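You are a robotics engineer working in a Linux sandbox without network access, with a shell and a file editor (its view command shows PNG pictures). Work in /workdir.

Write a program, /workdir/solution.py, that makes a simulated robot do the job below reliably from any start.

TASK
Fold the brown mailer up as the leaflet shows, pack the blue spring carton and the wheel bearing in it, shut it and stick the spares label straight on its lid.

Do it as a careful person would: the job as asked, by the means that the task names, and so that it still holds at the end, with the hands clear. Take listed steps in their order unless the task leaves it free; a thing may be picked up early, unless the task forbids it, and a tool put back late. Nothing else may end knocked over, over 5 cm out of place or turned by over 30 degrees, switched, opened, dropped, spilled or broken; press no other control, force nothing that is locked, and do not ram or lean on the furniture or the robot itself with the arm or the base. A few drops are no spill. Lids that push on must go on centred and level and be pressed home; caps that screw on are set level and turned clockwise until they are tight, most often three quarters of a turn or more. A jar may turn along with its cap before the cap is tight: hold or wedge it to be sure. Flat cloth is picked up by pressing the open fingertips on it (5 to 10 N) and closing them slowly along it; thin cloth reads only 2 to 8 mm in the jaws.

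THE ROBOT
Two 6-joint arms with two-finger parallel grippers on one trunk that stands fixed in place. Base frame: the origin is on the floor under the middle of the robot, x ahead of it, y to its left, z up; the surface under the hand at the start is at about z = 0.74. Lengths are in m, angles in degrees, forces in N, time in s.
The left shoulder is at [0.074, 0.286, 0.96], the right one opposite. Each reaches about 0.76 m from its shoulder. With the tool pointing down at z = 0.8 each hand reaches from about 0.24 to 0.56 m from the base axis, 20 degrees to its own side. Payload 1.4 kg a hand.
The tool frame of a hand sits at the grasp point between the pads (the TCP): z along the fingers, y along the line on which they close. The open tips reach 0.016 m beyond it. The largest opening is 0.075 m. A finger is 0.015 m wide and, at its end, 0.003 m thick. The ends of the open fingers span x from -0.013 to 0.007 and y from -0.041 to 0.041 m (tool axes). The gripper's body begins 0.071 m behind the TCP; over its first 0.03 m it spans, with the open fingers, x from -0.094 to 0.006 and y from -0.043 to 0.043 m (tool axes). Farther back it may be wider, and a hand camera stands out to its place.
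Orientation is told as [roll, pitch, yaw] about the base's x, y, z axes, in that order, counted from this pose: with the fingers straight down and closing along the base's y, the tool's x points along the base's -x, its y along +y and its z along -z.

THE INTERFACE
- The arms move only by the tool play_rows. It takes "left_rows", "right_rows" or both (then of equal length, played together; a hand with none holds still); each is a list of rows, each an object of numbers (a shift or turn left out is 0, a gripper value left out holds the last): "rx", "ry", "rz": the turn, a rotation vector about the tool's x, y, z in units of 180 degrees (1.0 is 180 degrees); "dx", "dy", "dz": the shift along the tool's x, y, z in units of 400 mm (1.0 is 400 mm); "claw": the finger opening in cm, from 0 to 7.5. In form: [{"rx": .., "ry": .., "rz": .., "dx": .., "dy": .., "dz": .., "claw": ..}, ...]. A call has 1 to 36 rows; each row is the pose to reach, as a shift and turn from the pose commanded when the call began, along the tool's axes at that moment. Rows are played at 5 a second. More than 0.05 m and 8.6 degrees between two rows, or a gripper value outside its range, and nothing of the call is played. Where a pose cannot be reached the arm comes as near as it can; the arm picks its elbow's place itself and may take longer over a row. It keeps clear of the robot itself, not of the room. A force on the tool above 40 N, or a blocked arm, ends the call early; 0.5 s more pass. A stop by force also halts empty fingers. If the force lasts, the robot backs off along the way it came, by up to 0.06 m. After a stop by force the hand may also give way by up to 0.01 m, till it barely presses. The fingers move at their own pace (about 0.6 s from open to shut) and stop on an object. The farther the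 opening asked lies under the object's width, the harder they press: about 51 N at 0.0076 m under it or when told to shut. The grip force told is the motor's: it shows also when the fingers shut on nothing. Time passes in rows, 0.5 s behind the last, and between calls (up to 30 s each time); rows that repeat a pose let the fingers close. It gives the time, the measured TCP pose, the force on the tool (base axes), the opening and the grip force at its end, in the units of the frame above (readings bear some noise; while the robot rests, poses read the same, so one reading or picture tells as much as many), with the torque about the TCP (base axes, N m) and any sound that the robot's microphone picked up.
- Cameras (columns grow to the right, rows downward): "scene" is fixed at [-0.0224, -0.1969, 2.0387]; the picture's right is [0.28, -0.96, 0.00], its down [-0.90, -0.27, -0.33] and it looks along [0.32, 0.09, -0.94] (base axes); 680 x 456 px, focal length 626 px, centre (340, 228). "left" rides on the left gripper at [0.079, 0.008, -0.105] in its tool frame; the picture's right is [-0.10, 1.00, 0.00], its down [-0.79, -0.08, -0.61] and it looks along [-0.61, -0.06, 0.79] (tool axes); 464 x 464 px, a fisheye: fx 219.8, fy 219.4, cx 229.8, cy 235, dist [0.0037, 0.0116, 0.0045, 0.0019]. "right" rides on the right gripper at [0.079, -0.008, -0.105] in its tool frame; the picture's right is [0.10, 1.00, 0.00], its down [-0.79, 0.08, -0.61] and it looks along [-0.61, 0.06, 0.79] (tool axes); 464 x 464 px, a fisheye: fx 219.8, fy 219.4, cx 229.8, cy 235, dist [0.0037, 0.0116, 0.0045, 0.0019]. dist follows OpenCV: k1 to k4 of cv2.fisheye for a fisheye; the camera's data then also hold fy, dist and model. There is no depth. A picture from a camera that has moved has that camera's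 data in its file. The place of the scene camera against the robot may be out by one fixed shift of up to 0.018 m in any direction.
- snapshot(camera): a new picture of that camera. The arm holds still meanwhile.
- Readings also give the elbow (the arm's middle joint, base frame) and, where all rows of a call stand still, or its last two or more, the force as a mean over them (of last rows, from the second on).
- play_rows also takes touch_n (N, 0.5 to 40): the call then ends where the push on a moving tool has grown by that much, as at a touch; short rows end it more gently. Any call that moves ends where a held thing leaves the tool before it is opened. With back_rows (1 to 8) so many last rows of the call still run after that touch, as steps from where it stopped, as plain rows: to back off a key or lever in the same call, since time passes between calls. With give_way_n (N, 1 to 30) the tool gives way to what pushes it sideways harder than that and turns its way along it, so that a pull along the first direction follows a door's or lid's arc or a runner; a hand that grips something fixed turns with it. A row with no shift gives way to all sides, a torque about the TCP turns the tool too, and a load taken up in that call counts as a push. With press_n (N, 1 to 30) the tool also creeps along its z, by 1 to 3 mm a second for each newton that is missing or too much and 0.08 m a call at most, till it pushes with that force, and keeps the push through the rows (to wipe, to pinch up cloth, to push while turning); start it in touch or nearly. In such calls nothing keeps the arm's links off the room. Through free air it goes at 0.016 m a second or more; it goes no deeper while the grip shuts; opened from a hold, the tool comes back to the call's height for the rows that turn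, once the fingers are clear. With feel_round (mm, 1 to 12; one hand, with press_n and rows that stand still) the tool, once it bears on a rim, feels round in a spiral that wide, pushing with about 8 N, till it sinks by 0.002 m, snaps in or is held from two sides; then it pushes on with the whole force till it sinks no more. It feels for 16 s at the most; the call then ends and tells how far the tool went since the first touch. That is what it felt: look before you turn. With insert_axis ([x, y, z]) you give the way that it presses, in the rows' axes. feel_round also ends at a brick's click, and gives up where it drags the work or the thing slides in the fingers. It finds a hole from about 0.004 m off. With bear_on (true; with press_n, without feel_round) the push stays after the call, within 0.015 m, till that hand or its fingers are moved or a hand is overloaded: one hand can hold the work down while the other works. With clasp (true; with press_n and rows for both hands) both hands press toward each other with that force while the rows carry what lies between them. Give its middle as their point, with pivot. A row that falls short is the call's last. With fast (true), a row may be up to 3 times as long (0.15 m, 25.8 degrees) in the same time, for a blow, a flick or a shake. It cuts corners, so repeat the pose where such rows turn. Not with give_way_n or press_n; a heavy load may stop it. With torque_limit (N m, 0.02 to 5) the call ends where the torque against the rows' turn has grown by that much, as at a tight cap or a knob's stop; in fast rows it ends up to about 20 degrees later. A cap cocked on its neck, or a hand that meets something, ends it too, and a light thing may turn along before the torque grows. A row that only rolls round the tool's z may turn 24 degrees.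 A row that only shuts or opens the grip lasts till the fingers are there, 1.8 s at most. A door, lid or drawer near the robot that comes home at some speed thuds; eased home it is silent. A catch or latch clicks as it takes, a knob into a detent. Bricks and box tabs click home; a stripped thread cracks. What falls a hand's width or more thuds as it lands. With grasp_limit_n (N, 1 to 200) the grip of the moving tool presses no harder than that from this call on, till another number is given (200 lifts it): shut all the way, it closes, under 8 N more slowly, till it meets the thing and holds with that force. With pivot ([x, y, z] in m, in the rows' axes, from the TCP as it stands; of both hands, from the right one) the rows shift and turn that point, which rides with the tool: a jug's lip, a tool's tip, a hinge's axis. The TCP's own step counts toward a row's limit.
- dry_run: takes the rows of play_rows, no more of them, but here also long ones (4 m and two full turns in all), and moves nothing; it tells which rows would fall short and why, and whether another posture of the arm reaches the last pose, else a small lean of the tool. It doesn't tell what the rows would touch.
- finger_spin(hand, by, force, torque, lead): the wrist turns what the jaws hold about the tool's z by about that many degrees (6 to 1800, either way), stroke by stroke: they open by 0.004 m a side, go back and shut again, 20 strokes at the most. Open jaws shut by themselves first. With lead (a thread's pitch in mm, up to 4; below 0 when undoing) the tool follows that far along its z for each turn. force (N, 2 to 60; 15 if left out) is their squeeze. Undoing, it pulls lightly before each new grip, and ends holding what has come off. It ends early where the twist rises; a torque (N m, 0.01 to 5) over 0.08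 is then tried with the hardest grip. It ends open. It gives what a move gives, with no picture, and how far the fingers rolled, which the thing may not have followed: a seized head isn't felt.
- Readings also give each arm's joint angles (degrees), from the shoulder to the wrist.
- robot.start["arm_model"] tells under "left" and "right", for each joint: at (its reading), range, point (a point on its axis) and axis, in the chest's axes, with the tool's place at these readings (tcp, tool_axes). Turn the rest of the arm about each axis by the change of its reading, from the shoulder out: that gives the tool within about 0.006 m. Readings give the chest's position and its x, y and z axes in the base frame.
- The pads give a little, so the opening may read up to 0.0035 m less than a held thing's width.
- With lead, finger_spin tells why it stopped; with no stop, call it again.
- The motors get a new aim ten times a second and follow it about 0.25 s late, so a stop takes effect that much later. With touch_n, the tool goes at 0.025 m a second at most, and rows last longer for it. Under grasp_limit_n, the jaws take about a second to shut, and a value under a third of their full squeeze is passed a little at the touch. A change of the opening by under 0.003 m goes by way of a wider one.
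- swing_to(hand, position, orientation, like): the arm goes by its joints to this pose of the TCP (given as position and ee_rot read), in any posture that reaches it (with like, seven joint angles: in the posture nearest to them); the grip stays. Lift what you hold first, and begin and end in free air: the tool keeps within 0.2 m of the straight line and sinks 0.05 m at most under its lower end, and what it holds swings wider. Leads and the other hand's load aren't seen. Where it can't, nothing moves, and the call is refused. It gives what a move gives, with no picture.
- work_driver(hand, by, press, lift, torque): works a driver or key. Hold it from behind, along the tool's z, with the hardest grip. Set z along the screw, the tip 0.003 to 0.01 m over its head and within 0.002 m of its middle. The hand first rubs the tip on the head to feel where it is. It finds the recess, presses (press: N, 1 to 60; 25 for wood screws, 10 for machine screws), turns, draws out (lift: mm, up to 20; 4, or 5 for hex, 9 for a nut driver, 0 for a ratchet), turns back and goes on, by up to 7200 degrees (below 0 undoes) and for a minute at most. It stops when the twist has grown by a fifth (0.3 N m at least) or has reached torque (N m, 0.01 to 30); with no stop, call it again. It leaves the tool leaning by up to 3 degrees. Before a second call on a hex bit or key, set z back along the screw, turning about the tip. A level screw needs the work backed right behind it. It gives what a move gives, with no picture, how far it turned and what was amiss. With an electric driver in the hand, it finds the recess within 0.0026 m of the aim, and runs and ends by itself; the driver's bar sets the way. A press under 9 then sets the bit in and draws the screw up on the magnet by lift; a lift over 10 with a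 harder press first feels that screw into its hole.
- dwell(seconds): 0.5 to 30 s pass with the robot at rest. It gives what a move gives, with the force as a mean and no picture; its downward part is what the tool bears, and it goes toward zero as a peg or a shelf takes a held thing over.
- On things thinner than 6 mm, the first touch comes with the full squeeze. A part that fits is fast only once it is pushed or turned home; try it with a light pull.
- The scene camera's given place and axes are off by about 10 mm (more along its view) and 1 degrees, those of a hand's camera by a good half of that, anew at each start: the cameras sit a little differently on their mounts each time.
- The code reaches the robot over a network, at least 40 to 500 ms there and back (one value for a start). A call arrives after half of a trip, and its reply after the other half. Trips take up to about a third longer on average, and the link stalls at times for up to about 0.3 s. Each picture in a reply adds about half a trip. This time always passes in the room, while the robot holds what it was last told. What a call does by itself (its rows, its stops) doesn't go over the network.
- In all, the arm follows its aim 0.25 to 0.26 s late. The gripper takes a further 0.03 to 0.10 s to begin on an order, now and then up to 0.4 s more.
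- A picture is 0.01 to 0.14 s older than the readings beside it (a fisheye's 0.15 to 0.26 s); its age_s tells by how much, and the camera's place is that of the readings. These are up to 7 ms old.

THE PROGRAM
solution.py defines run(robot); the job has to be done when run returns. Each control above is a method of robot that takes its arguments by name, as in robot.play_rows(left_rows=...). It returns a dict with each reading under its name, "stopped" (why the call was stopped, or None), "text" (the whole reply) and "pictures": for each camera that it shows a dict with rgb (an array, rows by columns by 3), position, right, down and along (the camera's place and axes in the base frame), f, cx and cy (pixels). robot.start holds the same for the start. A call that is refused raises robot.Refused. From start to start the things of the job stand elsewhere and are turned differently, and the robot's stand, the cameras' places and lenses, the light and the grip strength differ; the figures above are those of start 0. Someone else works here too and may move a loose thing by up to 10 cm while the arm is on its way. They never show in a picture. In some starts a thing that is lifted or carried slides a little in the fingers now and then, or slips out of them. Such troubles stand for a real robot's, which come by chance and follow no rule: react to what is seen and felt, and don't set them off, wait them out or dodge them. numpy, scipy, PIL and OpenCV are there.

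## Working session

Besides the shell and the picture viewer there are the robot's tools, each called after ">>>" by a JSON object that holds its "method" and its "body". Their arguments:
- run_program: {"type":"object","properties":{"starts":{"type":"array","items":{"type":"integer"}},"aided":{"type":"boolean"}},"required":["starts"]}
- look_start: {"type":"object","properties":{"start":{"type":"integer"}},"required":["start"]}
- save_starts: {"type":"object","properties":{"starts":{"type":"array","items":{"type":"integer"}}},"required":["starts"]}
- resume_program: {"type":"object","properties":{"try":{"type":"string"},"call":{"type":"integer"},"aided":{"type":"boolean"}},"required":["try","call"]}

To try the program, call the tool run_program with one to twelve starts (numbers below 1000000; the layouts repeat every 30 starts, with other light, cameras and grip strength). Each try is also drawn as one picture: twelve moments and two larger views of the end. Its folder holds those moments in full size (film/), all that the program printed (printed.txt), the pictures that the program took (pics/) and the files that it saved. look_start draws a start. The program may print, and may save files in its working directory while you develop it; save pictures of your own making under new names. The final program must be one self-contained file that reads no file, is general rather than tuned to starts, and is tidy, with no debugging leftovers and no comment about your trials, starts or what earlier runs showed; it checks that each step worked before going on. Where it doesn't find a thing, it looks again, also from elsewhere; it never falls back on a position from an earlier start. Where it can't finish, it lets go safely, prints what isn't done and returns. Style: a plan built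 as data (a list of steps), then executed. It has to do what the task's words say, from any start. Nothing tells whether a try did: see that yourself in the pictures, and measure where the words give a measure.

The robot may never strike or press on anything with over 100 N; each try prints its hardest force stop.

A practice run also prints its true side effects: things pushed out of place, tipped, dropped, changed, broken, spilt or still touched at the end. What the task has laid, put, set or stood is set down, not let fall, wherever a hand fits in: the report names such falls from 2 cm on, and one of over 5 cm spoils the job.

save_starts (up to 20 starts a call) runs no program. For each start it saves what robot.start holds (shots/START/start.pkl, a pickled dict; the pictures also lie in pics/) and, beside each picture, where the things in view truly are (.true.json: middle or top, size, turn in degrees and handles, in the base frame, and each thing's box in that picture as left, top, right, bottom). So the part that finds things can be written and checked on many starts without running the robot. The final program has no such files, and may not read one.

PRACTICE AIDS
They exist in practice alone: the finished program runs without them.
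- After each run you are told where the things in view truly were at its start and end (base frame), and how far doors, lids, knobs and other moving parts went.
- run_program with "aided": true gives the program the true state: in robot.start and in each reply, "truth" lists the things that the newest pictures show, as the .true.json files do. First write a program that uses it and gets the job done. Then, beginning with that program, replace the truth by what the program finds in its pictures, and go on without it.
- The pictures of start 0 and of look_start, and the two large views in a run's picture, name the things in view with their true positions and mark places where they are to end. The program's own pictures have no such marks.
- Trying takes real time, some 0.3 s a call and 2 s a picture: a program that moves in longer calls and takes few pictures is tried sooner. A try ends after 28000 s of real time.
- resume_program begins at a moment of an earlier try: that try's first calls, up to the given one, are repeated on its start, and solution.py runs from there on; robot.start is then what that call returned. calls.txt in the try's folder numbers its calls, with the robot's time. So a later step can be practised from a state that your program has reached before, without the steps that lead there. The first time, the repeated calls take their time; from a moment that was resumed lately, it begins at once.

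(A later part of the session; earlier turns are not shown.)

```bash
cd /workdir && cat src/core.py src/tips.py src/mailer.py
```

```text
from collections import namedtuple
from itertools import product

import cv2
import numpy as np
from scipy.spatial import ConvexHull
from scipy.spatial.distance import cdist
from scipy.spatial.transform import Rotation

SIDES = ("left", "right")
DOWN = np.diag([-1.0, 1.0, -1.0])
UP = np.array([0.0, 0.0, 1.0])
TABLE = 0.74
TIP = 0.016


# ---------------------------------------------------------------- geometry

def unit(v):
    v = np.asarray(v, float)
    return v / np.linalg.norm(v)


def turn(axis, degrees):
    """Rotation matrix about a unit axis."""
    x, y, z = axis
    k = np.array([[0, -z, y], [z, 0, -x], [-y, x, 0]])
    a = np.radians(degrees)
    return np.eye(3) + np.sin(a) * k + (1 - np.cos(a)) * k @ k


def attitude(yaw=0.0, pitch=0.0, roll=0.0):
    """Tool axes for angles counted from the fingers-down pose."""
    return turn((0, 0, 1), yaw) @ turn((0, 1, 0), pitch) @ turn((1, 0, 0), roll) @ DOWN


def frame(rotation=None, position=(0, 0, 0)):
    t = np.eye(4)
    if rotation is not None:
        t[:3, :3] = rotation
    t[:3, 3] = position
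    return t


def inverse(t):
    return frame(t[:3, :3].T, -t[:3, :3].T @ t[:3, 3])


def carry(t, points):
    return np.asarray(points, float) @ t[:3, :3].T + t[:3, 3]


def about(axis, point, degrees):
    r = turn(axis, degrees)
    return frame(r, np.asarray(point) - r @ point)


def placed(x, y, yaw):
    return frame(turn(UP, yaw), (x, y, TABLE))


def heading(t):
    return np.degrees(np.arctan2(t[1, 0], t[0, 0]))


def cos_sin(degrees):
    return np.cos(np.radians(degrees)), np.sin(np.radians(degrees))


def steps(first, last, most):
    return np.linspace(first, last, int(np.ceil(abs(last - first) / most)) + 1)


def rotvec(rotation):
    return Rotation.from_matrix(rotation).as_rotvec()


def nudge(v):
    """Frame of a shift v[:3] and a rotation vector v[3:]."""
    return frame(Rotation.from_rotvec(v[3:6]).as_matrix(), v[:3])


def blend(a, b, share):
    w = rotvec(a[:3, :3].T @ b[:3, :3])
    return frame(a[:3, :3] @ Rotation.from_rotvec(w * share).as_matrix(),
                 a[:3, 3] + share * (b[:3, 3] - a[:3, 3]))


def apart(a, b):
    """Distance (m) and angle (degrees) between two frames."""
    return (np.linalg.norm(a[:3, 3] - b[:3, 3]),
            np.degrees(np.linalg.norm(rotvec(a[:3, :3].T @ b[:3, :3]))))


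def wrap(degrees):
    return (degrees + 180.0) % 360.0 - 180.0


# -------------------------------------------------------------- kinematics

def tool_reading(reply, side):
    roll, pitch, yaw = reply[side + "_ee_rot"]
    return frame(attitude(yaw, pitch, roll), reply[side + "_position"])


class Chain:
    """One arm's six joints, from the model that the robot gives at the start."""

    def __init__(self, start, side):
        model = start["arm_model"][side]
        keep = [i for i, a in enumerate(model["axis"]) if np.linalg.norm(a) > 0.5]
        self.keep = keep
        self.at = np.array(model["at"])[keep]
        self.limits = np.array(model["range"])[keep]
        self.axes = [unit(model["axis"][i]) for i in keep]
        chest = np.array(start["chest position"])
        self.points = [np.array(model["point"][i]) + chest for i in keep]
        u, _, v = np.linalg.svd(np.array(model["tool_axes"]).T)
        self.tool = frame(u @ v, np.array(model["tcp"]) + chest)
        wrist = self.points[5] + self.axes[5] * ((self.points[4] - self.points[5]) @ self.axes[5])
        self.wrist = carry(inverse(self.tool), wrist)
        out = unit((wrist - self.points[0]) * (1, 1, 0))
        plane = np.array([((p - self.points[0]) @ out, p[2]) for p in (*self.points[1:4], wrist)])
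        self.shoulder, self.lengths = plane[0], np.linalg.norm(np.diff(plane, axis=0), axis=1)
        self.zero = self.angles(self.tool)
        self.senses = np.sign(wrap(self.angles(self.forward(self.at + 2.0)) - self.zero))

    def links(self, q):
        t, out = np.eye(4), []
        for axis, point, angle in zip(self.axes, self.points, q - self.at):
            t = t @ about(axis, point, angle)
            out.append(t)
        return out

    def forward(self, q):
        return self.links(q)[-1] @ self.tool

    def jacobian(self, q):
        links = self.links(q)
        tool = links[-1] @ self.tool
        axes = np.array([t[:3, :3] @ a for t, a in zip(links, self.axes)])
        points = np.array([carry(t, p) for t, p in zip(links, self.points)])
        return tool, np.hstack([np.cross(axes, tool[:3, 3] - points), axes]).T

    def weight_torque(self, q):
        """The torque of the arm's own weight about each joint (N m)."""
        links = self.links(q)
        points = np.array([carry(t, p) for t, p in zip(links, self.points)])
        axes = np.array([t[:3, :3] @ a for t, a in zip(links, self.axes)])
        centres = np.array([points[0], *(points[1:4] + points[2:5]) / 2, points[5],
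                            carry(links[-1] @ self.tool, (-0.04, 0, -0.085))])
        masses = np.array([0.0, 1.47, 0.98, 0.47, 0.4, 0.55])
        moments = np.cumsum((centres * masses[:, None])[::-1], 0)[::-1]
        levers = moments - points * np.cumsum(masses[::-1])[::-1, None]
        return -9.81 * (levers[:, 1] * axes[:, 0] - levers[:, 0] * axes[:, 1])

    def angles(self, tool):
        """The six angles that make up a posture, each from a zero of its own (degrees)."""
        wrist = carry(tool, self.wrist)
        bearing = np.arctan2(*(wrist - self.points[0])[1::-1])
        out = np.array([np.cos(bearing), np.sin(bearing), 0.0])
        across, fingers = np.cross(UP, out), tool[:3, 2]
        dip = np.arctan2(-fingers[2], fingers @ out)
        upper, fore, last = self.lengths
        reach = (wrist - self.points[0]) @ out - self.shoulder[0] - last * np.cos(dip)
        rise = wrist[2] - self.shoulder[1] + last * np.sin(dip)
        bend = np.arccos(np.clip((reach ** 2 + rise ** 2 - upper ** 2 - fore ** 2) / (2 * upper * fore), -1, 1))
        lift = -np.arctan2(rise, reach) - np.arctan2(fore * np.sin(bend), upper + fore * np.cos(bend))
        swivel = np.sin(dip) * out + np.cos(dip) * UP
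        roll = np.arctan2(swivel @ tool[:3, 1], -swivel @ tool[:3, 0])
        return np.degrees([bearing, lift, bend, dip - lift - bend, np.arcsin(fingers @ across), roll])

    def solve(self, goal):
        """Joint angles for a pose of the tool, whether or not the joints go that far."""
        return self.at + self.senses * wrap(self.angles(goal) - self.zero)

    def slack(self, q):
        """By how many degrees each joint keeps off its nearer end."""
        return np.minimum(q - self.limits[:, 0], self.limits[:, 1] - q)

    def spare(self, q):
        """How much farther the arm would reach if its elbow were straight (m)."""
        bend = self.zero[2] + self.senses[2] * (q[2] - self.at[2])
        return self.lengths[:2].sum() * (1 - np.cos(np.radians(bend) / 2))


# ----------------------------------------------------------------- cameras

class View:
    """A picture with its lens and its place."""

    def __init__(self, data):
        self.rgb = np.asarray(data["rgb"])
        u, _, v = np.linalg.svd(np.array([data["right"], data["down"], data["along"]], float).T)
        self.pose = frame(u @ v, data["position"])
        self.f = np.array([data["f"], data.get("fy", data["f"])], float)
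        self.centre = np.array([data["cx"], data["cy"]], float)
        self.dist = np.array(data["dist"], float) if "dist" in data else None

    def bend(self, angle):
        k, a = self.dist, angle * angle
        return angle * (1 + a * (k[0] + a * (k[1] + a * (k[2] + a * k[3]))))

    def pixels(self, local):
        """Pixels of points given in the camera's own frame."""
        if self.dist is None:
            return local[..., :2] / np.maximum(local[..., 2:], 1e-6) * self.f + self.centre
        r = np.linalg.norm(local[..., :2], axis=-1, keepdims=True) + 1e-12
        return local[..., :2] / r * self.bend(np.arctan2(r, local[..., 2:])) * self.f + self.centre

    def project(self, points):
        return self.pixels(carry(inverse(self.pose), points))

    def rays(self, pixels):
        """Unit rays, in the camera's own frame."""
        xy = (np.asarray(pixels, float) - self.centre) / self.f
        r = np.linalg.norm(xy, axis=-1, keepdims=True) + 1e-12
        if self.dist is None:
            angle = np.arctan(r)
        else:
            angle = np.minimum(r, 1.6)
            for _ in range(8):
                angle -= 0.8 * (self.bend(angle) - np.minimum(r, 1.6))
        return np.concatenate([xy / r * np.sin(angle), np.cos(angle)], -1)

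    def onto(self, pixels, height):
        rays = self.rays(pixels) @ self.pose[:3, :3].T
        return self.pose[:3, 3] + rays * ((height - self.pose[2, 3]) / rays[..., 2:])


# Outlines of the two open fingertips in the left hand's picture, in pixels from each tip's end.
TIP_OUTLINES = ([(5.0, 30.0), (4.8, 14.0), (1.8, 0.6), (-1.8, 0.0), (-18.8, 28.0)],
                [(19.5, 27.5), (1.8, 0.0), (-1.9, 0.7), (-2.3, 16.0), (-0.8, 30.0)])
TIP_CORNER = np.array([0.0059, 0.0392, 0.016])


def sample(image, pixels):
    return cv2.remap(image, pixels[..., 0].astype("f4"), pixels[..., 1].astype("f4"),
                     cv2.INTER_LINEAR, borderMode=cv2.BORDER_REPLICATE)


def find_tip(shade, outline, guess):
    """Pixel of a dark fingertip's end near the guess, and how well its outline stands out."""
    points, normals = [], []
    for a, b in zip(outline[:-1], outline[1:]):
        length = np.linalg.norm(b - a)
        count = int(length) if length > 5 else 14
        points += [a + (b - a) * (k + 0.5) / count for k in range(count)]
        normals += [np.array([a[1] - b[1], b[0] - a[0]]) / length] * count
    points, normals = np.array(points), np.array(normals)
    normals *= np.sign(((points - [0, 20]) * normals).sum(1).mean())
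    best = np.asarray(guess, float)
    for reach, step in ((26, 1.0), (1.5, 0.15)):
        ticks = np.arange(-reach, reach + step / 2, step)
        shifts = best + np.stack(np.meshgrid(ticks, ticks), -1).reshape(-1, 2)
        at = shifts[:, None] + points
        inner, outer = sample(shade, at - 0.8 * normals), sample(shade, at + 0.8 * normals)
        score = (np.clip(outer - inner, -0.2, None) / (outer + inner + 10)).mean(1) if step == 1 else (outer - inner).mean(1)
        if step == 1:
            quality = score.max()
        best = shifts[score.argmax()]
    return best, quality


def find_tips(view, mount, side):
    """Pixels of the two open fingertips; the first is the one on the tool's -y."""
    shade = cv2.GaussianBlur(view.rgb[..., :2].astype("f4").mean(-1), (0, 0), 0.6)
    outlines = [np.array(o) for o in TIP_OUTLINES]
    if side == "right":
        outlines = [o * [-1, 1] for o in outlines[::-1]]
    corners = np.array([TIP_CORNER * [1, -1, 1], TIP_CORNER])
    guesses = view.pixels(carry(inverse(mount), corners))
    found = [find_tip(shade, o, g) for o, g in zip(outlines, guesses)]
    return np.array([f[0] for f in found]), min(f[1] for f in found), corners


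# -------------------------------------------------------------- the mailer

CARD = 0.003


def both_halves(half):
    return half + [(-x, y) for x, y in half[::-1]]


def die_line():
    """Each panel of the blank: parent, a point on its crease, the way it runs, outline (mm).

    The mailer's own frame: x to its right, y toward its lid, z up from under its floor.
    """
    panels = {
        "floor": (None, (0, 0), (0, 1), both_halves([(93.3, -56.5), (93.3, 56.5)])),
        "front wall": ("floor", (0, -56.5), (0, -1), both_halves(
            [(3, -106.5), (8, -110.5), (10, -115.5), (90, -115.5), (90, -56.5)])),
        "back wall": ("floor", (0, 56.5), (0, 1), both_halves([(90, 56.5), (90, 115.7)])),
        "lid": ("back wall", (0, 115.7), (0, 1), both_halves([(82, 115.7), (82, 225)])),
        "tuck flap": ("lid", (0, 225), (0, 1), both_halves([(77, 225), (77, 260), (72, 273), (60, 279)])),
    }
    ear = [(90, 60), (139, 61), (142, 64), (142, 99), (118, 111.5), (90, 113)]
    inner = [(159.2, 53.4), (217, 52), (217, 41), (221.5, 40), (221.5, 20), (217, 19)]
    sides = {
        "front ear": ("front wall", (90, -85), [(x, -y) for x, y in ear]),
        "back ear": ("back wall", (90, 85), ear),
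        "outer wall": ("floor", (93.3, 0), [(93.3, -58), (152.4, -58), (152.4, 58), (93.3, 58)]),
        "wall top": ("outer wall", (152.4, 0), [(152.4, -53.5), (159.2, -53.4), (159.2, 53.4), (152.4, 53.5)]),
        "inner wall": ("wall top", (159.2, 0), inner + [(x, -y) for x, y in inner[::-1]]),
        "lid wing": ("lid", (82, 170), [(82, 118), (100, 126), (118, 143), (132, 168), (132, 203), (82, 219)]),
    }
    for side, sign in (("left", -1), ("right", 1)):
        for name, (parent, (x, y), outline) in sides.items():
            parent = f"{side} {parent}" if parent in sides else parent
            panels[f"{side} {name}"] = (parent, (sign * x, y), (sign, 0), [(sign * a, b) for a, b in outline])
    return panels


class Blank:
    """The mailer as panels on creases, with points along the panels' edges."""

    def __init__(self):
        panels = die_line()
        self.names = list(panels)
        self.index = {name: k for k, name in enumerate(self.names)}
        self.parents = [self.index.get(p[0]) for p in panels.values()]
        self.pivots = np.array([(*p[1], 1.5) for p in panels.values()]) / 1000
        self.runs = np.array([(*p[2], 0.0) for p in panels.values()])
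        self.axes = np.cross(self.runs, UP)
        self.outlines = [np.array(p[3], float) / 1000 for p in panels.values()]
        self.moved_by = np.eye(len(panels), dtype=bool)
        for k, parent in enumerate(self.parents):
            if parent is not None:
                self.moved_by[k] |= self.moved_by[parent]
        self.chart = np.full((1201, 1201), -1, np.int32)
        for k, outline in enumerate(self.outlines):
            cv2.fillPoly(self.chart, [np.round(outline * 2000 + 600).astype(np.int32)], k)
        hulls = [ConvexHull(outline).equations for outline in self.outlines]
        self.hulls = np.array([np.resize(hull, (max(map(len, hulls)), 3)) for hull in hulls])
        edges = [(k, *e) for k, outline in enumerate(self.outlines) for e in self.along(outline)]
        self.owner = np.array([e[0] for e in edges])
        self.points = np.array([e[1] for e in edges])
        self.normals = np.array([e[2] for e in edges])
        self.neighbour = self.panel_at(self.points + 0.0008 * self.normals)

    @staticmethod
    def along(outline, step=0.005):
        after = np.roll(outline, -1, 0)
        sense = np.sign((outline[:, 0] * after[:, 1] - outline[:, 1] * after[:, 0]).sum())
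        for a, b in zip(outline, after):
            count = int(np.linalg.norm(b - a) / step)
            way = unit(b - a)
            for k in range(count if count > 1 else 0):
                yield (*(a + (b - a) * (k + 0.5) / count), 0.0), (sense * way[1], -sense * way[0], 0.0)

    def panel_at(self, flat):
        cell = np.clip(np.round(flat[..., :2] * 2000 + 600), 0, 1200).astype(int)
        return self.chart[cell[..., 1], cell[..., 0]]

    def frames(self, pose, folds):
        """For each panel, the frame that takes its place in the flat blank to where it is."""
        out = [pose]
        for k in range(1, len(self.names)):
            out.append(out[self.parents[k]] @ about(self.axes[k], self.pivots[k], folds[k]))
        return np.array(out)

    def rim(self, frames):
        owners = frames[self.owner]
        return np.einsum("nij,nj->ni", owners[:, :3, :3], self.points) + owners[:, :3, 3]

    def distances(self, frames, points):
        """For each panel, how far the points are from it."""
        local = (points - frames[:, None, :3, 3]) @ frames[:, :3, :3]
        beside = (local[..., :2] @ self.hulls[..., :2].transpose(0, 2, 1) + self.hulls[:, None, :, 2]).max(-1)
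        return np.hypot(np.maximum(beside, 0), np.maximum(np.abs(local[..., 2] - CARD / 2) - CARD / 2, 0))

    def hits(self, frames, eye, rays):
        """The first panel that each ray meets (-1 for none), and how far off."""
        first, depth = np.full(len(rays), -1), np.full(len(rays), np.inf)
        for k, panel in enumerate(frames):
            origin, ways = carry(inverse(panel), eye), rays @ panel[:3, :3]
            for level in (0.0, CARD / 2, CARD):
                t = (level - origin[2]) / (ways[:, 2] + 1e-12)
                met = (t > 0) & (t < depth) & (self.panel_at(origin + ways * t[:, None]) == k)
                first[met], depth[met] = k, t[met]
        return first, depth


BLANK = Blank()
```

```bash
cd /workdir && cat src/world.py src/sight.py src/clear.py
```

```text
# --------------------------------------------------- what is known, and how well

STIFFNESS = np.array([80.0, 80.0, 80.0, 10.0, 10.0, 10.0])
OFFSET, SAG, BASE, MOUNT, DRIFT = slice(0, 6), slice(6, 12), slice(12, 18), slice(18, 24), slice(24, 30)
ARM_SPREAD = np.r_[[2.0] * 6, 0.01, 0.05, 0.1, 0.3, 0.4, 0.01, [0.002] * 3, [0.004] * 3,
                   [0.004] * 3, [0.008] * 3, [0.0008] * 3, [0.004] * 3]
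ARM_SAG = np.array([0.0, 0.0, 0.0, 0.4, 0.0, 0.0])
PART = {"left": np.arange(0, 30), "right": np.arange(30, 60), "scene": np.arange(60, 66),
        "box": np.arange(66, 72), "folds": np.arange(72, 72 + len(BLANK.names))}


def twist(before, after):
    """The small motion from one frame to another, as shift and turn about the origin."""
    spin = after[:3, :3] @ before[:3, :3].T - np.eye(3)
    w = np.array([spin[2, 1] - spin[1, 2], spin[0, 2] - spin[2, 0], spin[1, 0] - spin[0, 1]]) / 2
    return np.r_[after[:3, 3] - before[:3, 3] - np.cross(w, before[:3, 3]), w]


class World:
    """One Kalman filter over the arms' errors, the cameras' places and the mailer's shape."""

    def __init__(self, start):
        self.chains = {s: Chain(start, s) for s in SIDES}
        self.mounts = {s: inverse(tool_reading(start, s)) @ View(start["pictures"][s]).pose for s in SIDES}
        self.last_seen = {s: self.chains[s].at.copy() for s in SIDES}
        spread = np.r_[ARM_SPREAD, ARM_SPREAD, [0.012] * 3, [0.02] * 3, [1e-4] * 6, [0.1] * len(BLANK.names)]
        self.x = np.zeros(len(spread))
        self.cov = np.diag(spread ** 2)
        for side in SIDES:
            self.x[PART[side][SAG]] = ARM_SAG

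    def box(self, x=None):
        v = (self.x if x is None else x)[PART["box"]]
        return frame(turn(UP, v[5]) @ turn((0, 1, 0), v[4]) @ turn((1, 0, 0), v[3]), v[:3] + TABLE * UP)

    def panels(self, x=None):
        return BLANK.frames(self.box(x), (self.x if x is None else x)[PART["folds"]])

    def supposing(self, box, folds):
        angles = [folds.get(name, angle) for name, angle in zip(BLANK.names, self.x[PART["folds"]])]
        return BLANK.frames(self.box() if box is None else box, angles)

    def fold(self, name):
        return self.x[PART["folds"][BLANK.index[name]]]

    def forget(self, entries, values, spreads):
        self.x[entries] = values
        self.cov[entries, :] = self.cov[:, entries] = 0.0
        self.cov[entries, entries] = np.square(spreads)

    def put_box(self, x, y, yaw, shift=0.005, spin=2.0):
        self.forget(PART["box"], (x, y, 0, 0, 0, yaw), (shift, shift, 0.0007, 0.3, 0.3, spin))

    def loosen_box(self, shift, spin):
        """Allow for the mailer having slid by about so much."""
        entries = PART["box"][[0, 1, 5]]
        self.cov[entries, entries] += np.square((shift, shift, spin))

    def put_fold(self, name, angle, spread):
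        self.forget(PART["folds"][[BLANK.index[name]]], angle, spread)

    def joint_error(self, side, q, v):
        return v[OFFSET] + v[SAG] * self.chains[side].weight_torque(q)

    def nearness(self, side, q):
        return 0.9 * np.exp(-np.square(q - self.last_seen[side]).sum() / (2 * 25.0 ** 2))

    def true_tool(self, side, q, x=None, fresh=False):
        """Where the tool truly is at these joint readings."""
        v = (self.x if x is None else x)[PART[side]]
        drift = v[DRIFT] * (1.0 if fresh else self.nearness(side, q))
        return nudge(v[BASE]) @ self.chains[side].forward(q + self.joint_error(side, q, v)) @ nudge(drift)

    def readings_for(self, side, goal):
        """Joint readings at which the tool truly is at the goal."""
        chain, v = self.chains[side], self.x[PART[side]]
        goal = inverse(nudge(v[BASE])) @ goal
        q = chain.solve(goal) - v[OFFSET]
        exact = chain.solve(goal @ inverse(nudge(v[DRIFT] * self.nearness(side, q))))
        return exact - self.joint_error(side, exact - self.joint_error(side, q, v), v)

    def mount(self, side, x):
        v = x[PART[side]][MOUNT]
        return frame(None, v[:3]) @ self.mounts[side] @ nudge(np.r_[0, 0, 0, v[3:]])

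    def camera(self, shot, x=None):
        x = self.x if x is None else x
        if shot.camera == "scene":
            return shot.given @ nudge(x[PART["scene"]])
        return self.true_tool(shot.camera, shot.joints, x, True) @ self.mount(shot.camera, x)

    def arrive(self, shot):
        """Let the part of an arm's error that belongs to one posture fade with the way since."""
        if shot.camera in SIDES:
            keep, entries = self.nearness(shot.camera, shot.joints), PART[shot.camera][DRIFT]
            self.x[entries] *= keep
            self.cov[entries, :] *= keep
            self.cov[:, entries] *= keep
            self.cov[entries, entries] += (1 - keep ** 2) * ARM_SPREAD[DRIFT] ** 2
            self.last_seen[shot.camera] = shot.joints

    def twists(self, shot, x):
        """For each panel, how it moves against the camera with each entry of the state."""
        out = np.zeros((len(BLANK.names), 6, len(x)))
        camera, box, panels = self.camera(shot, x), self.box(x), self.panels(x)
        for k in np.r_[PART[shot.camera], PART["box"]]:
            y = x.copy()
            y[k] += 1e-5
            moved = twist(box, self.box(y)) if k in PART["box"] else -twist(camera, self.camera(shot, y))
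            out[:, :, k] = moved / 1e-5
        for k in range(1, len(panels)):
            axis = panels[k][:3, :3] @ BLANK.axes[k] * np.radians(1)
            out[BLANK.moved_by[:, k], :, PART["folds"][k]] = np.r_[
                np.cross(carry(panels[k], BLANK.pivots[k]), axis), axis]
        return out

    def posterior(self, jac, weights):
        return np.linalg.solve(np.eye(len(self.x)) + self.cov @ (jac.T * weights) @ jac, self.cov)

    def absorb(self, x, cov):
        self.x, self.cov = x, (cov + cov.T) / 2

    def see_fingertips(self, shot):
        """Fix a hand camera's place on its mount from the open fingertips in its picture."""
        side = shot.camera
        found, quality, corners = find_tips(shot, self.mount(side, self.x), side)
        if quality < 0.1:
            return False

        def expected(x):
            return shot.pixels(carry(inverse(self.mount(side, x)), corners)).ravel()

        x = self.x.copy()
        for _ in range(3):
            jac = np.zeros((4, len(x)))
            for k in PART[side][MOUNT]:
                jac[:, k] = (expected(x + 1e-5 * np.eye(len(x))[k]) - expected(x)) / 1e-5
            weights = np.full(4, 0.3 ** -2)
            cov = self.posterior(jac, weights)
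            x = self.x + cov @ (jac.T * weights) @ (found.ravel() - expected(x) + jac @ (x - self.x))
        self.absorb(x, cov)
        return True


# ------------------------------------------------- following the mailer's edges

class Shot(View):
    """A picture, with what the edge search needs of it."""

    def __init__(self, data, camera, world):
        super().__init__(data)
        self.camera, self.given = camera, self.pose
        if camera in SIDES:
            self.joints = world.chains[camera].solve(self.given @ inverse(world.mounts[camera]))
        smooth = cv2.GaussianBlur(self.rgb.astype("f4"), (0, 0), 0.7)
        self.light, self.blue = smooth.mean(-1), smooth[..., 2].copy()
        self.warmth = np.log((smooth[..., 0] + 6) / (smooth[..., 2] + 6))

    def inside(self, pixels, margin=6):
        height, width = self.light.shape
        ok = (pixels > margin).all(-1) & (pixels < np.array([width, height]) - margin).all(-1)
        return ok & (np.linalg.norm(pixels - self.centre, axis=-1) < 228 if self.dist is not None else True)


class Edges:
    """The edges of the mailer that a picture should show, for one guess of the state."""

    def __init__(self, world, shot, x):
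        panels, camera = world.panels(x), world.camera(shot, x)
        eye, owners = camera[:3, 3], panels[BLANK.owner]
        axes = owners[:, :3, :3]
        local_eye = np.einsum("nji,nj->ni", axes, eye - owners[:, :3, 3])
        cut_seen = ((local_eye - BLANK.points) * BLANK.normals).sum(1) > 0
        level = np.where((local_eye[:, 2] > CARD / 2) != cut_seen, CARD, 0.0)
        points = np.einsum("nij,nj->ni", axes, BLANK.points + level[:, None] * UP) + owners[:, :3, 3]
        ways = np.einsum("nij,nj->ni", axes, np.cross(UP, BLANK.normals))
        into = np.einsum("nij,nj->ni", axes, -0.002 * BLANK.normals + (CARD / 2 - level[:, None]) * UP)
        to_camera = inverse(camera)
        pixels = shot.pixels(carry(to_camera, points))
        slopes = np.stack([(shot.pixels(carry(to_camera, points + 1e-5 * e)) - pixels) / 1e-5 for e in np.eye(3)], -1)
        along = np.einsum("nij,nj->ni", slopes, ways)
        across = np.c_[along[:, 1], -along[:, 0]] / (np.linalg.norm(along, axis=1, keepdims=True) + 1e-9)
        across *= -np.sign((across * np.einsum("nij,nj->ni", slopes, into)).sum(1))[:, None]

        def behind(offset):
            return BLANK.hits(panels, eye, shot.rays(pixels + offset * across) @ camera[:3, :3].T)

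        distance = np.linalg.norm(points - eye, axis=1)
        (own, own_depth), (near, near_depth), (far, _) = behind(-1.2), behind(1.5), behind(5.0)
        keep = shot.inside(pixels) & (carry(to_camera, points)[:, 2] > 0) & (np.linalg.norm(along, axis=1) > 120)
        keep &= (own == BLANK.owner) & (near != BLANK.owner) & (near_depth > distance - 0.002)
        keep &= (near < 0) & (far < 0)
        self.index, self.owner = np.flatnonzero(keep), BLANK.owner[keep]
        self.pixels, self.across, self.open = pixels[keep], across[keep], near[keep] < 0
        pull = np.einsum("ni,nij->nj", across, slopes)[keep]
        self.wrench = np.c_[pull, np.cross(points[keep], pull)]

    def jacobian(self, twists):
        return np.einsum("ni,nij->nj", self.wrench, twists[self.owner])

    def search(self, shot, reach):
        """How far across each edge the picture has it (pixels), and whether it was found."""
        ticks = np.arange(-np.ceil(reach.max()) - 3, np.ceil(reach.max()) + 3.01, 0.5)
        at = self.pixels[:, None] + self.across[:, None] * ticks[:, None]
        blue, warmth, light = sample(shot.blue, at), sample(shot.warmth, at), sample(shot.light, at)
        step = blue[:, 8:-4] - blue[:, 4:-8]
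        ticks = ticks[6:-6]
        score = step * (warmth[:, :-12] - warmth[:, 12:] > 0.15) * (light[:, 12:] > light[:, :-12])
        score *= (light[:, :-12] > 0.2 * light[:, 12:]) * (np.abs(ticks) <= reach[:, None])
        best = np.clip((score * np.exp(-0.5 * (ticks / reach[:, None]) ** 2)).argmax(1), 1, len(ticks) - 2)
        rows = np.arange(len(best))
        before, peak, after = (step[rows, best + k] for k in (-1, 0, 1))
        found = (score[rows, best] > 10) & (peak >= np.maximum(before, after) - 1)
        return ticks[best] + 0.5 * np.clip(0.5 * (before - after) / (before - 2 * peak + after - 1e-6), -1, 1), found


def follow_edges(world, shot, x=None):
    """Fit the state to a picture; gives the state, its covariance, the edges and which of them fit."""
    x = world.x.copy() if x is None else x.copy()
    twists, limit = world.twists(shot, x), 30.0
    for _ in range(7):
        edges = Edges(world, shot, x)
        if len(edges.owner) < 8:
            return world.x, world.cov, edges, np.zeros(len(edges.owner), bool)
        jac = edges.jacobian(twists)
        doubt = np.sqrt(np.maximum(np.einsum("ni,ni->n", jac @ world.cov, jac), 0))
        reach = np.clip(2.5 * doubt + 2, 2.5, limit)
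        offsets, found = edges.search(shot, reach)
        target, change = offsets + jac @ (x - world.x), x - world.x
        for scale in (1.0, 0.5, 0.25, 0.15, 0.15):
            weights = found / (1 + ((target - jac @ change) / np.maximum(0.7, scale * reach)) ** 2) / 1.5 ** 2
            cov = world.posterior(jac, weights)
            change = cov @ (jac.T * weights) @ target
        x, limit = world.x + change, max(3.0, min(limit, reach.max()) * 0.6)
    edges.miss = target - jac @ change
    return x, cov, edges, found & (np.abs(edges.miss) < 1.2)


# ------------------------------------------------------------ room for the arms

def hand_balls():
    """Balls that fill a shut hand (x, y, z, radius), and the finger that each rides on (or 0)."""
    balls = []
    for finger in (-1, 1):
        for z in (14, 6, -4, -16, -30, -44, -57):
            radius = 1.5 + 0.125 * (16 - z)
            for x in np.linspace(6 - radius, radius - 2 - 0.77 * (16 - z), 2 if z > -10 else 3):
                balls.append((x, finger * radius, z, radius, finger))
        balls.append((-84, finger * 10, -64, 10, finger))
    balls += [(x, y, -80, 12, 0) for x in (-82, -56, -31, -6) for y in (-45, -15, 15, 45)]
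    balls += [(-44, 0, -115, 31, 0), (-44, 0, -142, 31, 0), (-44, 0, -168, 38, 0)]
    balls += [(15, 0, -130, 8, 0), (40, 0, -123, 8, 0), (62, 0, -117, 8, 0), (86, 0, -112, 22, 0)]
    balls = np.array(balls, float)
    return balls[:, :3] / 1000, balls[:, 3] / 1000, balls[:, 4]


HAND_CENTRES, HAND_RADII, HAND_FINGER = hand_balls()
ARM_RADII = np.array([0.036, 0.036, 0.042, 0.036, 0.036, 0.042, 0.048, 0.055])
RADII = np.r_[HAND_RADII, ARM_RADII]
WIDE_RADII = np.r_[HAND_RADII + 0.011, ARM_RADII + (0.011, 0.011, 0.014, 0.018, 0.02, 0.02, 0.016, 0.011)]
IS_FINGER = np.r_[HAND_FINGER != 0, np.zeros(len(ARM_RADII), bool)]


def arm_balls(chain, q, tool, gap):
    """Centres of the balls that fill a hand and its forearm."""
    links = chain.links(q)
    elbow, knuckle = carry(links[2], chain.points[2]), carry(links[3], chain.points[3])
    wrist = carry(tool, chain.wrist)
    outward = np.cross(links[3][:3, :3] @ chain.axes[3] * chain.senses[3], wrist - knuckle) / chain.lengths[2]
    arm = [wrist - 0.05 * outward, (wrist + knuckle) / 2 - 0.04 * outward, *np.linspace(knuckle, elbow, 6)]
    hand = carry(tool, HAND_CENTRES + np.outer(HAND_FINGER, (0, gap / 2, 0)))
    return np.vstack([hand, arm])


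class Block:
    """A box-shaped thing in the room."""

    def __init__(self, name, pose, size):
        self.name, self.pose, self.size = name, pose, np.asarray(size, float)

    def distance(self, points):
        out = np.abs((points - self.pose[:3, 3]) @ self.pose[:3, :3]) - self.size / 2
        return np.linalg.norm(np.maximum(out, 0), axis=-1) + np.minimum(out.max(-1), 0)


def trunk_distance(points):
    return np.minimum(BEAM.distance(points), points[:, 0] - 0.09)


BEAM = Block("beam", frame(None, (0.0, 0.0, 0.565)), (0.316, 1.6, 0.6))
```

```bash
cd /workdir && cat src/rig.py src/spots.py
```

```text
# ---------------------------------------------------------- moving the hands

class Spot:
    """Where a hand is to be, what it pushes with there, how far it is open, and how the mailer then is."""

    def __init__(self, pose, point=(0, 0, TIP), force=(0, 0, 0), claw=None, box=None, folds=None, touch=()):
        self.pose, self.point, self.force = pose, np.asarray(point, float), np.asarray(force, float)
        self.claw, self.box, self.folds, self.touch = claw, box, folds or {}, touch


def other(side):
    return SIDES[1 - SIDES.index(side)]


class Rig:
    """The two arms and the cameras, commanded in true places."""

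    def __init__(self, robot):
        self.robot, self.reply = robot, robot.start
        self.world = World(robot.start)
        self.aim = {s: self.joints(s) for s in SIDES}
        self.things, self.clicks = {}, 0
        self.holder = self.held_box = None

    def joints(self, side):
        return self.world.chains[side].solve(tool_reading(self.reply, side))

    def tool(self, side):
        return self.world.true_tool(side, self.joints(side))

    def gap(self, side):
        return self.reply[side + "_finger_gap"]

    def command(self, side, spot, q=None):
        """Joint aims that put the hand on the spot, leaning into the spot's force."""
        q = self.world.readings_for(side, spot.pose) if q is None else q
        wrench = np.r_[spot.force, np.cross(spot.pose[:3, :3] @ spot.point, spot.force)]
        return q + np.degrees(self.world.chains[side].jacobian(q)[1].T @ wrench / STIFFNESS)

    def balls(self, side, q=None, gap=None, aim=None):
        """An arm's balls where they truly are, and where the robot's own guard takes them to be."""
        chain, gap = self.world.chains[side], self.gap(side) if gap is None else gap
        q, aim = (self.joints(side), self.aim[side]) if q is None else (q, q if aim is None else aim)
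        return arm_balls(chain, q, self.world.true_tool(side, q), gap), arm_balls(chain, aim, chain.forward(aim), gap)

    def room(self, balls, mate, panels, touch=None):
        """The least distance from an arm to anything else, and to what.

        At work (touch names the panels that the fingers may meet) the table and the fingers need less of it.
        """
        centres = balls[0]
        card, table = BLANK.distances(panels, centres) - RADII, centres[:, 2] - RADII - TABLE
        if touch is not None:
            lying = panels[:, 2, 2] > 0.995
            card += 0.012 * (lying[:, None] | IS_FINGER)
            card[np.outer(lying | [name in touch for name in BLANK.names], IS_FINGER)] = 1.0
            table = table[~IS_FINGER] + 0.012
        gaps = dict(zip(BLANK.names, card.min(1)), table=table.min(), trunk=min((trunk_distance(c) - RADII)[:-4].min() for c in balls))
        gaps.update({b.name: (b.distance(centres) - RADII + 0.012 * IS_FINGER * (b.name in (touch or ()))).min()
                     for b in self.things.values()})
        if mate is not None:
            gaps["other arm"] = min((cdist(own, others) - radii[:, None] - radii).min()
                                    for own, others, radii in zip(balls, mate, (RADII + 0.002, WIDE_RADII)))
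        return min((gap, name) for name, gap in gaps.items())

    def reach(self, side, spot):
        """How well the joints allow a spot, a degree counting as 2 mm, and what limits it."""
        chain, q = self.world.chains[side], self.world.readings_for(side, spot.pose)
        aim = self.command(side, spot, q) if spot.force.any() else q
        slack = np.minimum(chain.slack(q), chain.slack(aim)) - (0, 0, 12, 0, 10, 0)
        stretch = min(chain.spare(q), chain.spare(aim)) - 0.007
        return min((slack.min() * 0.002, f"joint {slack.argmin() + 1}"), (stretch, "full stretch")), q, aim

    def margin(self, side, spots, mate=None, least=-1.0):
        """How well a hand can work at these spots (m of room), and what limits it; gives up below least."""
        worst, gap, chain, postures = (1.0, ""), 0.03, self.world.chains[side], []
        for spot in spots:
            limit, q, aim = self.reach(side, spot)
            worst = min(worst, limit)
            postures.append((q, aim))
            if worst[0] < least:
                return worst
        for spot, (q, aim) in zip(spots, postures):
            gap = gap if spot.claw is None else spot.claw
            panels = self.world.supposing(spot.box, spot.folds)
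            worst = min(worst, self.room(self.balls(side, q, gap, aim), mate, panels, spot.touch),
                        ((0.115 - apart(chain.forward(q), chain.forward(aim))[0]) / 2, "softness"))
            if worst[0] < least:
                break
        return worst

    def rows(self, side, aims, step, swing, by_joints=False):
        """Rows through joint aims (each with its opening), at most step (m) and swing (degrees) apart."""
        chain, q, out = self.world.chains[side], self.aim[side], []
        for goal, claw in aims:
            goal = np.clip(goal, chain.limits[:, 0] + 1, chain.limits[:, 1] - 1)
            pose, end = chain.forward(q), chain.forward(goal)
            count = max(1, int(np.ceil(max(np.divide(apart(pose, end), (step, swing))))))
            while True:
                shares = np.arange(1, count + 1) / count
                poses = [chain.forward(q + s * (goal - q)) if by_joints else blend(pose, end, s) for s in shares]
                if all(d < min(0.049, 1.2 * step) and a < 8.4 for d, a in map(apart, [pose] + poses, poses)):
                    break
                count += 1
            out += [(p, claw) for p in poses]
            q = goal
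        return out

    def play(self, paths, rest=1, **options):
        """Play rows for one hand or both; tells whether all of them were reached."""
        count = max(map(len, paths.values())) + rest
        paths = {s: rows + rows[-1:] * (count - len(rows)) for s, rows in paths.items()}
        for first in range(0, count, 36):
            call = {}
            for side, rows in paths.items():
                call[side + "_rows"] = []
                for pose, claw in rows[first:first + 36]:
                    change = inverse(self.world.chains[side].forward(self.aim[side])) @ pose
                    values = (*change[:3, 3] / 0.4, *rotvec(change[:3, :3]) / np.pi)
                    row = dict(zip(("dx", "dy", "dz", "rx", "ry", "rz"), map(float, values)))
                    call[side + "_rows"].append(row if claw is None else {**row, "claw": float(claw) * 100})
            aims = {s: self.world.chains[s].solve(rows[first:first + 36][-1][0]) for s, rows in paths.items()}
            if not self.heed(self.robot.play_rows(**call, **options), aims):
                return False
        return True

    def heed(self, reply, aims):
        """Take in a reply. A stop makes both hands forget their aims, so the one that stood still gets its own back."""
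        still = {s: q for s, q in self.aim.items() if s not in aims}
        short = [s for s in SIDES if reply["stopped"] or any(k.startswith(s + " hand out of reach") for k in reply)]
        self.reply, self.clicks = reply, self.clicks + reply.get("heard", "").count("click")
        self.aim.update({**aims, **{s: self.joints(s) for s in short}})
        if reply["stopped"] and len(still) == 1 and self.holder and self.holder.side in still:
            self.play({s: self.rows(s, [(q, None)], 0.02, 5) for s, q in still.items()}, 0)
        return not short

    def dwell(self, seconds):
        self.heed(self.robot.dwell(seconds=seconds), {})

    def path(self, side, spots, step=0.03, swing=7.0):
        return self.rows(side, [(self.command(side, s), s.claw) for s in spots], step, swing)

    def move(self, side, spots, step=0.03, swing=7.0, rest=1, **options):
        return self.play({side: self.path(side, spots, step, swing)}, rest, **options)

    def settle(self, side, spot, tries=2):
        """Go to a spot, and make up for how far off it the hand comes to rest."""
        goal = carry(spot.pose, spot.point)
        self.move(side, [spot], 0.006, 3, 2)
        for _ in range(tries):
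            miss = goal - carry(self.tool(side), spot.point)
            if np.linalg.norm(miss) > 0.002:
                spot.pose = frame(None, np.clip(miss, -0.01, 0.01)) @ spot.pose
                self.move(side, [spot], 0.006, 3, 2)
        return carry(spot.pose, spot.point) - goal

    def route(self, side, goal, gap, clear):
        """Joint postures that lead a hand through free air to the goal, or None."""
        chain, start = self.world.chains[side], self.joints(side)
        mate, panels = self.balls(other(side)), self.world.panels()

        def room(q):
            return self.room(self.balls(side, q, gap), mate, panels)[0]

        ends = [(chain.forward(q), room(q)) for q in (start, goal)]

        def free(a, b):
            for share in np.linspace(0, 1, int(np.abs(b - a).max() / 3) + 2)[1:]:
                q = a + share * (b - a)
                need = min(clear, *(r - 0.002 + 0.25 * apart(pose, chain.forward(q))[0] for pose, r in ends))
                if room(q) < need:
                    return False
            return True

        def lifted(q, lift, draw):
            pose = chain.forward(q)
            q = chain.solve(frame(None, lift * UP - draw * pose[:3, 2]) @ pose)
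            return np.clip(q, chain.limits[:, 0] + 4, chain.limits[:, 1] - 4)

        if free(start, goal):
            return [goal]
        ways = [(lift, draw) for lift in (0.0, 0.04, 0.09, 0.16, 0.24) for draw in (0.0, 0.05, 0.11)]
        outs = [q for q in (lifted(start, *w) for w in ways) if free(start, q)]
        ins = [q for q in (lifted(goal, *w) for w in ways) if free(q, goal)]
        home = chain.solve(parking(side))
        for via in ([], [lifted((start + home) / 2, 0.1, 0)], [home]):
            for legs in sorted(([a, *via, b] for a in outs for b in ins),
                               key=lambda legs: np.abs(np.diff([start, *legs, goal], axis=0)).sum())[:60]:
                if all(map(free, legs, legs[1:])):
                    return legs + [goal]
        return None

    def travel(self, side, spot, rest=2, **options):
        """Take a hand to a spot through free air."""
        gap = max(self.gap(side), spot.claw or 0)
        for clear in (0.03, 0.014, 0.005):
            legs = self.route(side, self.command(side, spot), gap, clear)
            if legs:
                return self.play({side: self.rows(side, [(q, spot.claw) for q in legs], 0.04, 8.0, True)}, rest, **options)
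        return False

    def shoot(self, camera):
        shot = Shot(self.robot.snapshot(camera=camera)["pictures"][camera], camera, self.world)
        self.world.arrive(shot)
        return shot


def parking(side):
    sign = 1 if side == "left" else -1
    return frame(attitude(40 * sign, -15, 0), (0.33, 0.5 * sign, 0.96))


# ------------------------------------------------------ where the fingers go

Stance = namedtuple("Stance", "side name flip pitch along lag", defaults=[0.0])
Stick = namedtuple("Stick", "toward follow lean camera out up")
SIGN = {"left": -1, "right": 1}
LENGTH = {"front wall": 59.0, "tuck flap": 54.0, "left inner wall": 57.8, "right inner wall": 57.8}
SCOOP_LEAN, SCOOP_GAP, DEEP, UPRIGHT = 52.0, 30.0, 30.0, 88.0
LOWEST = 90 - SCOOP_LEAN
FLAP_BEND, TUCK_DEPTH, TUCK_GAP, BACKING = 104.0, 32.0, 44.0, 26.0
SKIN = np.array([(x, finger * (3 + 0.25 * s), 16 - s) for s in range(0, 76, 2) for finger in (-1, 0, 1)
                 for x in np.linspace(6, -2 - 0.77 * s, 5)]) / 1000
ITEMS = {"carton": (0.085, 0.045, 0.019), "bearing": (0.047, 0.047, 0.017)}
PACKED = {"carton": (-0.029, 0.005), "bearing": (0.031, 0.005)}
LABEL, LABEL_PLACE = (0.06, 0.09), (0.017, 0.0, 0.0622)


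def settled(angle):
    """Where a crease comes to rest after it was bent this far."""
    return 0.565 * (angle - 9)


def raised(pose, millimetres):
    return frame(None, millimetres / 1000 * UP) @ pose


def assuming(spots, folds):
    for spot in spots:
        spot.folds = {**folds, **spot.folds}
    return spots


class Site:
    """Spots at a crease that lies on the table: u outward from it and z up, in mm.

    The stance tells which finger is the outer one, how the hand is pitched and where along the crease it works.
    """

    def __init__(self, box, stance):
        k = BLANK.index[stance.name]
        self.box, self.stance = box, stance
        across = stance.flip * BLANK.runs[k]
        self.frame = box @ frame(np.c_[np.cross(across, UP), across, UP], BLANK.pivots[k] * (1, 1, 0))

    def spot(self, u, z, lean=0.0, finger=0, gap=0.0, push=(0, 0), claw=None, folds=None, touch=None):
        """The middle of the fingertips, or the outer (1) or inner (-1) one, at u and z."""
        flip, pitch, along = self.stance[2:5]
        axes = turn((1, 0, 0), -flip * lean) @ attitude(pitch=pitch)
        point = np.array([0.004, flip * finger * gap / 2000, TIP])
        pose = self.frame @ frame(axes, np.array([along, flip * u, z]) / 1000 - axes @ point)
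        return Spot(pose, point, self.frame[:3, :3] @ (0, flip * push[0], push[1]),
                    None if claw is None else claw / 1000, self.box, folds, touch or (self.stance.name,))

    def on(self, angle, radius=DEEP, press=0.0, claw=None, folds=None):
        """The fingers along the flap as it stands at this angle."""
        cos, sin = cos_sin(angle)
        return self.spot(radius * cos, 1.5 + radius * sin, 90 - angle, push=(0, -press), claw=claw,
                         folds={self.stance.name: angle} if folds is None else folds)

    def prising(self, height, roll, gap, press=0.0, claw=None):
        return self.spot(LENGTH[self.stance.name] - 68, 3 + height, -roll, -1, gap, (0, -press), claw)

    def scooping(self, inside, height, push=0.0):
        return self.spot(LENGTH[self.stance.name] - inside, height, SCOOP_LEAN, 1, SCOOP_GAP, (-push, 0), SCOOP_GAP)

    def pick_up_path(self):
        return [self.prising(0, -3.5, 74, 21, 74), self.prising(0, 17, 60, 20, 60), self.scooping(-14, 4),
                self.scooping(14, 4), self.on(70, 45, 4, 3)]

    def bend_path(self, first, last):
        return [self.on(first, 72, claw=SCOOP_GAP)] + [self.on(a, press=4, claw=3) for a in steps(first, last, 35)]


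def handle(box, stance, wall=UPRIGHT, push=(0, 0), lag=None, lid=0.0, back=0.0, claw=None, flap=None):
    """The tuck flap between the fingers, with the back wall at this angle and the hand lag degrees further round."""
    lag = stance.lag if lag is None else lag
    flap = lag if flap is None else flap
    links = ((59.2, wall), (109.3, wall + lid), (DEEP, wall + lid + flap), (back, wall + lid + lag))
    u, z = sum(length * np.array(cos_sin(angle)) for length, angle in links)
    return Site(box, stance._replace(name="back wall")).spot(
        u, 1.5 + z, 90 - wall - lid - lag, push=push, claw=claw,
        folds={"back wall": wall, "lid": lid, "tuck flap": flap}, touch=("tuck flap",))


def holding(box, stance, press=0.0, wall=UPRIGHT):
    """A hand that has the mailer by its front wall, by its tuck flap or by a finished side wall."""
    if stance.name == "front wall":
        return Site(box, stance).on(wall, press=press)
    if stance.name == "tuck flap":
        return handle(box, stance, wall, (0, -press))
    return astride(box, stance, 0, press)


def side_panels(side):
    return [f"{side} {n}" for n in ("outer wall", "wall top", "inner wall", "front ear", "back ear")]


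def astride(box, stance, back=0.0, press=0.0, claw=None):
    """The fingers on both sides of a finished side wall, or drawn back from there."""
    spot = Site(box, stance).spot(-3.4, DEEP, push=(0, -press), claw=claw, touch=side_panels(stance.name.split()[0]))
    spot.pose = spot.pose @ frame(None, (0, 0, -back / 1000))
    return spot


def floor_finger(box, yaw, pitch, along, height, press=0.0):
    """The shut fingers over the middle of the floor, pointing down and toward the lid."""
    axes, point = attitude(90 + yaw, pitch), np.array([0.004, 0, TIP])
    pose = box @ frame(axes, np.array([along, -6 - 0.6 * max(height - 16, 0), height]) / 1000 - axes @ point)
    return Spot(pose, point, -press * UP, 0.0, box, None, ("floor",))


def sweeping(world, box, name, stick, angle, off=0.0, push=0.0, folds=None):
    """The shut fingers against the outside of an ear or a wing that stands at this angle."""
    sign, k = SIGN[name.split()[0]], BLANK.index[name]
    toward, camera = stick.toward - stick.follow * max(angle, 0), stick.camera
    if sign < 0:
        toward, camera = 180 - toward, 180 - camera
    cos, sin = cos_sin(toward)
    axes = box[:3, :3] @ turn((-sin, cos, 0), stick.lean) @ attitude(camera + 180)
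    folds = {**(folds or {}), name: angle}
    panel = world.supposing(box, folds)[k]
    pose = frame(axes, carry(panel, (sign * stick.out / 1000, stick.up / 1000, 0)) - axes @ (0.002, 0, TIP))
    skin = carry(inverse(panel) @ pose, SKIN)
    depth = skin[BLANK.panel_at(skin) == k, 2].max(initial=0.0) + off / 1000
    return Spot(frame(None, -depth * panel[:3, 2]) @ pose, force=push * panel[:3, 2], claw=0, box=box, folds=folds,
                touch=(name,))


STICKS = {"front ear": [Stick(-35, 0, 28, -80, 127, -85)],
          "back ear": [Stick(-8, 0.45, 53, -95, 127, 85)],
          "lid wing": [Stick(t, f, lean, camera, 120, 180) for lean in (55, 68, 42) for t, f in ((0, 0.45), (-20, 0.3))
                       for camera in (-95, -60)]}


def tipped(box, side, angle):
    """The mailer stood up on the crease of one side."""
    return box @ about((0, SIGN[side], 0), (SIGN[side] * 0.0933, 0, CARD / 2), angle)


class Roll:
    """The spots of one hand that stands a side wall up and rolls it over the ears."""

    def __init__(self, box, side, pitch=-34):
        self.site = Site(box, Stance(side, f"{side} outer wall", -SIGN[side], pitch, 0))
        self.names = side_panels(side)

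    def spot(self, u, z, lean, finger, gap, folds, push=(0, 0), claw=None):
        return self.site.spot(u, z, lean, finger, gap, push, gap if claw is None else claw,
                              dict(zip(self.names, folds)), self.names)

    def under(self, angle, flap, radius=104.0, push=1.2):
        cos, sin = cos_sin(angle)
        return self.spot(radius * cos + 4 * sin, radius * sin - 4 * cos, np.interp(angle, (40, 88), (38, 45)), 0, 0,
                         (max(flap, angle + 5), 0, 0), (-push * sin, push * cos))

    def opening(self):
        return [self.spot(9, 96, 45, 0, 0, (88, 0, 0), (-1.2, 0))] + [
            self.spot(3, 94, 45, -1, gap, (90, 0, 0), (-1.5, 0)) for gap in (12, 24, 36, 48, 60)]

    def over(self):
        return [self.spot(-12, 94, 45, -1, 60, (90, 10, 10), (-3, -1)),
                self.spot(-26, 88, 45, -1, 60, (90, 20, 20), (-3, -2)),
                self.spot(2.5, 35, 45, 1, 60, (90, 35, 35), (-2, -3))]

    def down(self):
        return [self.spot(2.5, z, lean, 1, gap, (90, fold, fold), (-1, -3))
                for lean, gap, z, fold in ((30, 52, 32, 48), (15, 46, 28, 62), (0, 40, 23, 72))]

    def shutting(self):
        return [self.spot(2, 21, 0, 1, gap, (90, 90, 90), (0, -1)) for gap in (34, 27, 21)] + [
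            self.spot(2, 21, 0, 1, 9, (90, 90, 90), claw=0)]

    def seating(self, claw):
        return self.spot(-3.4, 16, 0, 0, 0, (90, 90, 90), (0, -5 if claw == 0 else 0), claw)

    def leaving(self):
        spots = [self.spot(u, z, lean, 0, 34, (90, 90, 90)) for u, z, lean in ((-3, 18, 0), (-3, 50, 7), (-6, 82, 22))]
        for spot, forward in zip(spots, (0, 0.012, 0.012)):
            spot.pose = frame(None, -forward * self.site.box[:3, 1]) @ spot.pose
        return spots

    def topping(self, height, press=0.0):
        """The side of the shut fingers across the top of the wall."""
        return self.spot(-21, 60 + height, 52, 0, 0, (90, 90, 90), (0, -press))

    def outline(self):
        return [self.under(10, 20, 145, 0), self.under(45, 20), self.opening()[-1], self.over()[-1], *self.down()[1:]]


def straddling(box, stance, wall, lid, flap, gap=TUCK_GAP, axis=None, off=0.0):
    """The front fingertip on the outside of the tuck flap, pushing as its crease and the lid's need it.

    Unless the fingers' angle is given (as axis, 90 being upright), the back fingertip lies on the lid.
    """
    up, along, over = (np.array(cos_sin(a)) for a in (wall, wall + lid, wall + lid + flap))
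    outward, top = np.array([over[1], -over[0]]), np.array([along[1], -along[0]])
    corner = (0, 1.5) + 59.2 * up + 109.3 * along
    tip = corner + TUCK_DEPTH * over + (1.5 + off) * outward
    if axis is None:
        axis = wall + lid - 90 + np.degrees(np.arcsin(((corner - tip) @ top + 1.5) / gap))
    tip += 3 * max(np.dot(cos_sin(axis + 90), -outward), 0) * outward
    bent, leaning = 3.1 * max(flap - settled(FLAP_BEND), 0), 150 * min(lid / 9, 1) + 0.4 * lid
    cos, sin = cos_sin(flap)
    push = -bent / TUCK_DEPTH * outward + (leaning - bent * (1 + 109.3 * cos / TUCK_DEPTH)) / (109.3 * sin) * over
    return Site(box, stance).spot(*tip, 90 - axis, -1, gap, push * (off == 0), gap,
                                  {"back wall": wall, "lid": lid, "tuck flap": flap}, ("tuck flap", "lid"))


def on_lid(box, stance, lid, axis, gap, height=0.0, press=0.0):
    """The back fingertip on the front of the lid, whose flap is in the mailer."""
    cos, sin = cos_sin(lid)
    u, z = (-80 * sin + (1.5 + height) * cos, 60.7 + 80 * cos + (1.5 + height) * sin)
    return Site(box, stance).spot(u, z, 90 - axis, 1, gap, (-press * cos, -press * sin), gap,
                                  {"back wall": 90, "lid": lid, "tuck flap": np.interp(lid, (70, 90), (97, 88))},
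                                  ("tuck flap", "lid"))


def backing(box, stance, off=0.0, height=0.0, press=0.0):
    """The open hand behind the back wall, with its fingertips on the table."""
    return Site(box, stance).spot(BACKING + off, height, -2, -1, 74, (0, -press), 74, touch=("back wall", "lid"))


def dabbing(label, yaw, x, y, height, press=0.0):
    """The shut fingers on a point of the label (mm from its middle)."""
    axes, point = attitude(yaw, -35), np.array([0.005, 0, TIP])
    return Spot(frame(axes, carry(label, np.array([x, y, height]) / 1000) - axes @ point), point, -press * UP, 0, touch=("lid",))


def grip_on(name, yaw, pitch):
    axes = attitude(yaw, pitch)
    return frame(axes, (0.0035 - ITEMS[name][2] / 2) * UP - axes @ (0.004, 0, TIP) + axes[:, 0] * (1, 1, 0) * 0.004)


class Tab(Site):
    """Spots at the free end of the label: u outward from that end and z over the label, in mm."""

    def __init__(self, label, stance):
        self.box, self.stance = None, stance
        across = np.array([0.0, -stance.flip, 0.0])
        self.frame = label @ frame(np.c_[np.cross(across, UP), across, UP], (0, -LABEL[1] / 2, 0))

    def taking(self, lean):
        """From the free air in front of the feeder, round the label's end, and off with it."""
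        way = ((22, 22 * cos_sin(lean)[0], 30), (2, 2, 30), (-11, 0, 30), (-8, 7, 0), (0, 14, 0), (15, 34, 0), (25, 90, 0))
        return [self.spot(u, z, lean, claw=claw, touch=("feeder",) * (u < 5)) for u, z, claw in way]

    def laying(self, lean):
        """Down till the label's far half lies on the lid, and away from its end."""
        way = ((-21, 90, 0), (-21, 40, 0), (-20, 17, 0), (-20, 19, 16), (-5, 21, 16), (8, 32, 16), (12, 80, 16))
        return [self.spot(u, z, lean, claw=claw, touch=("lid",)) for u, z, claw in way]
```

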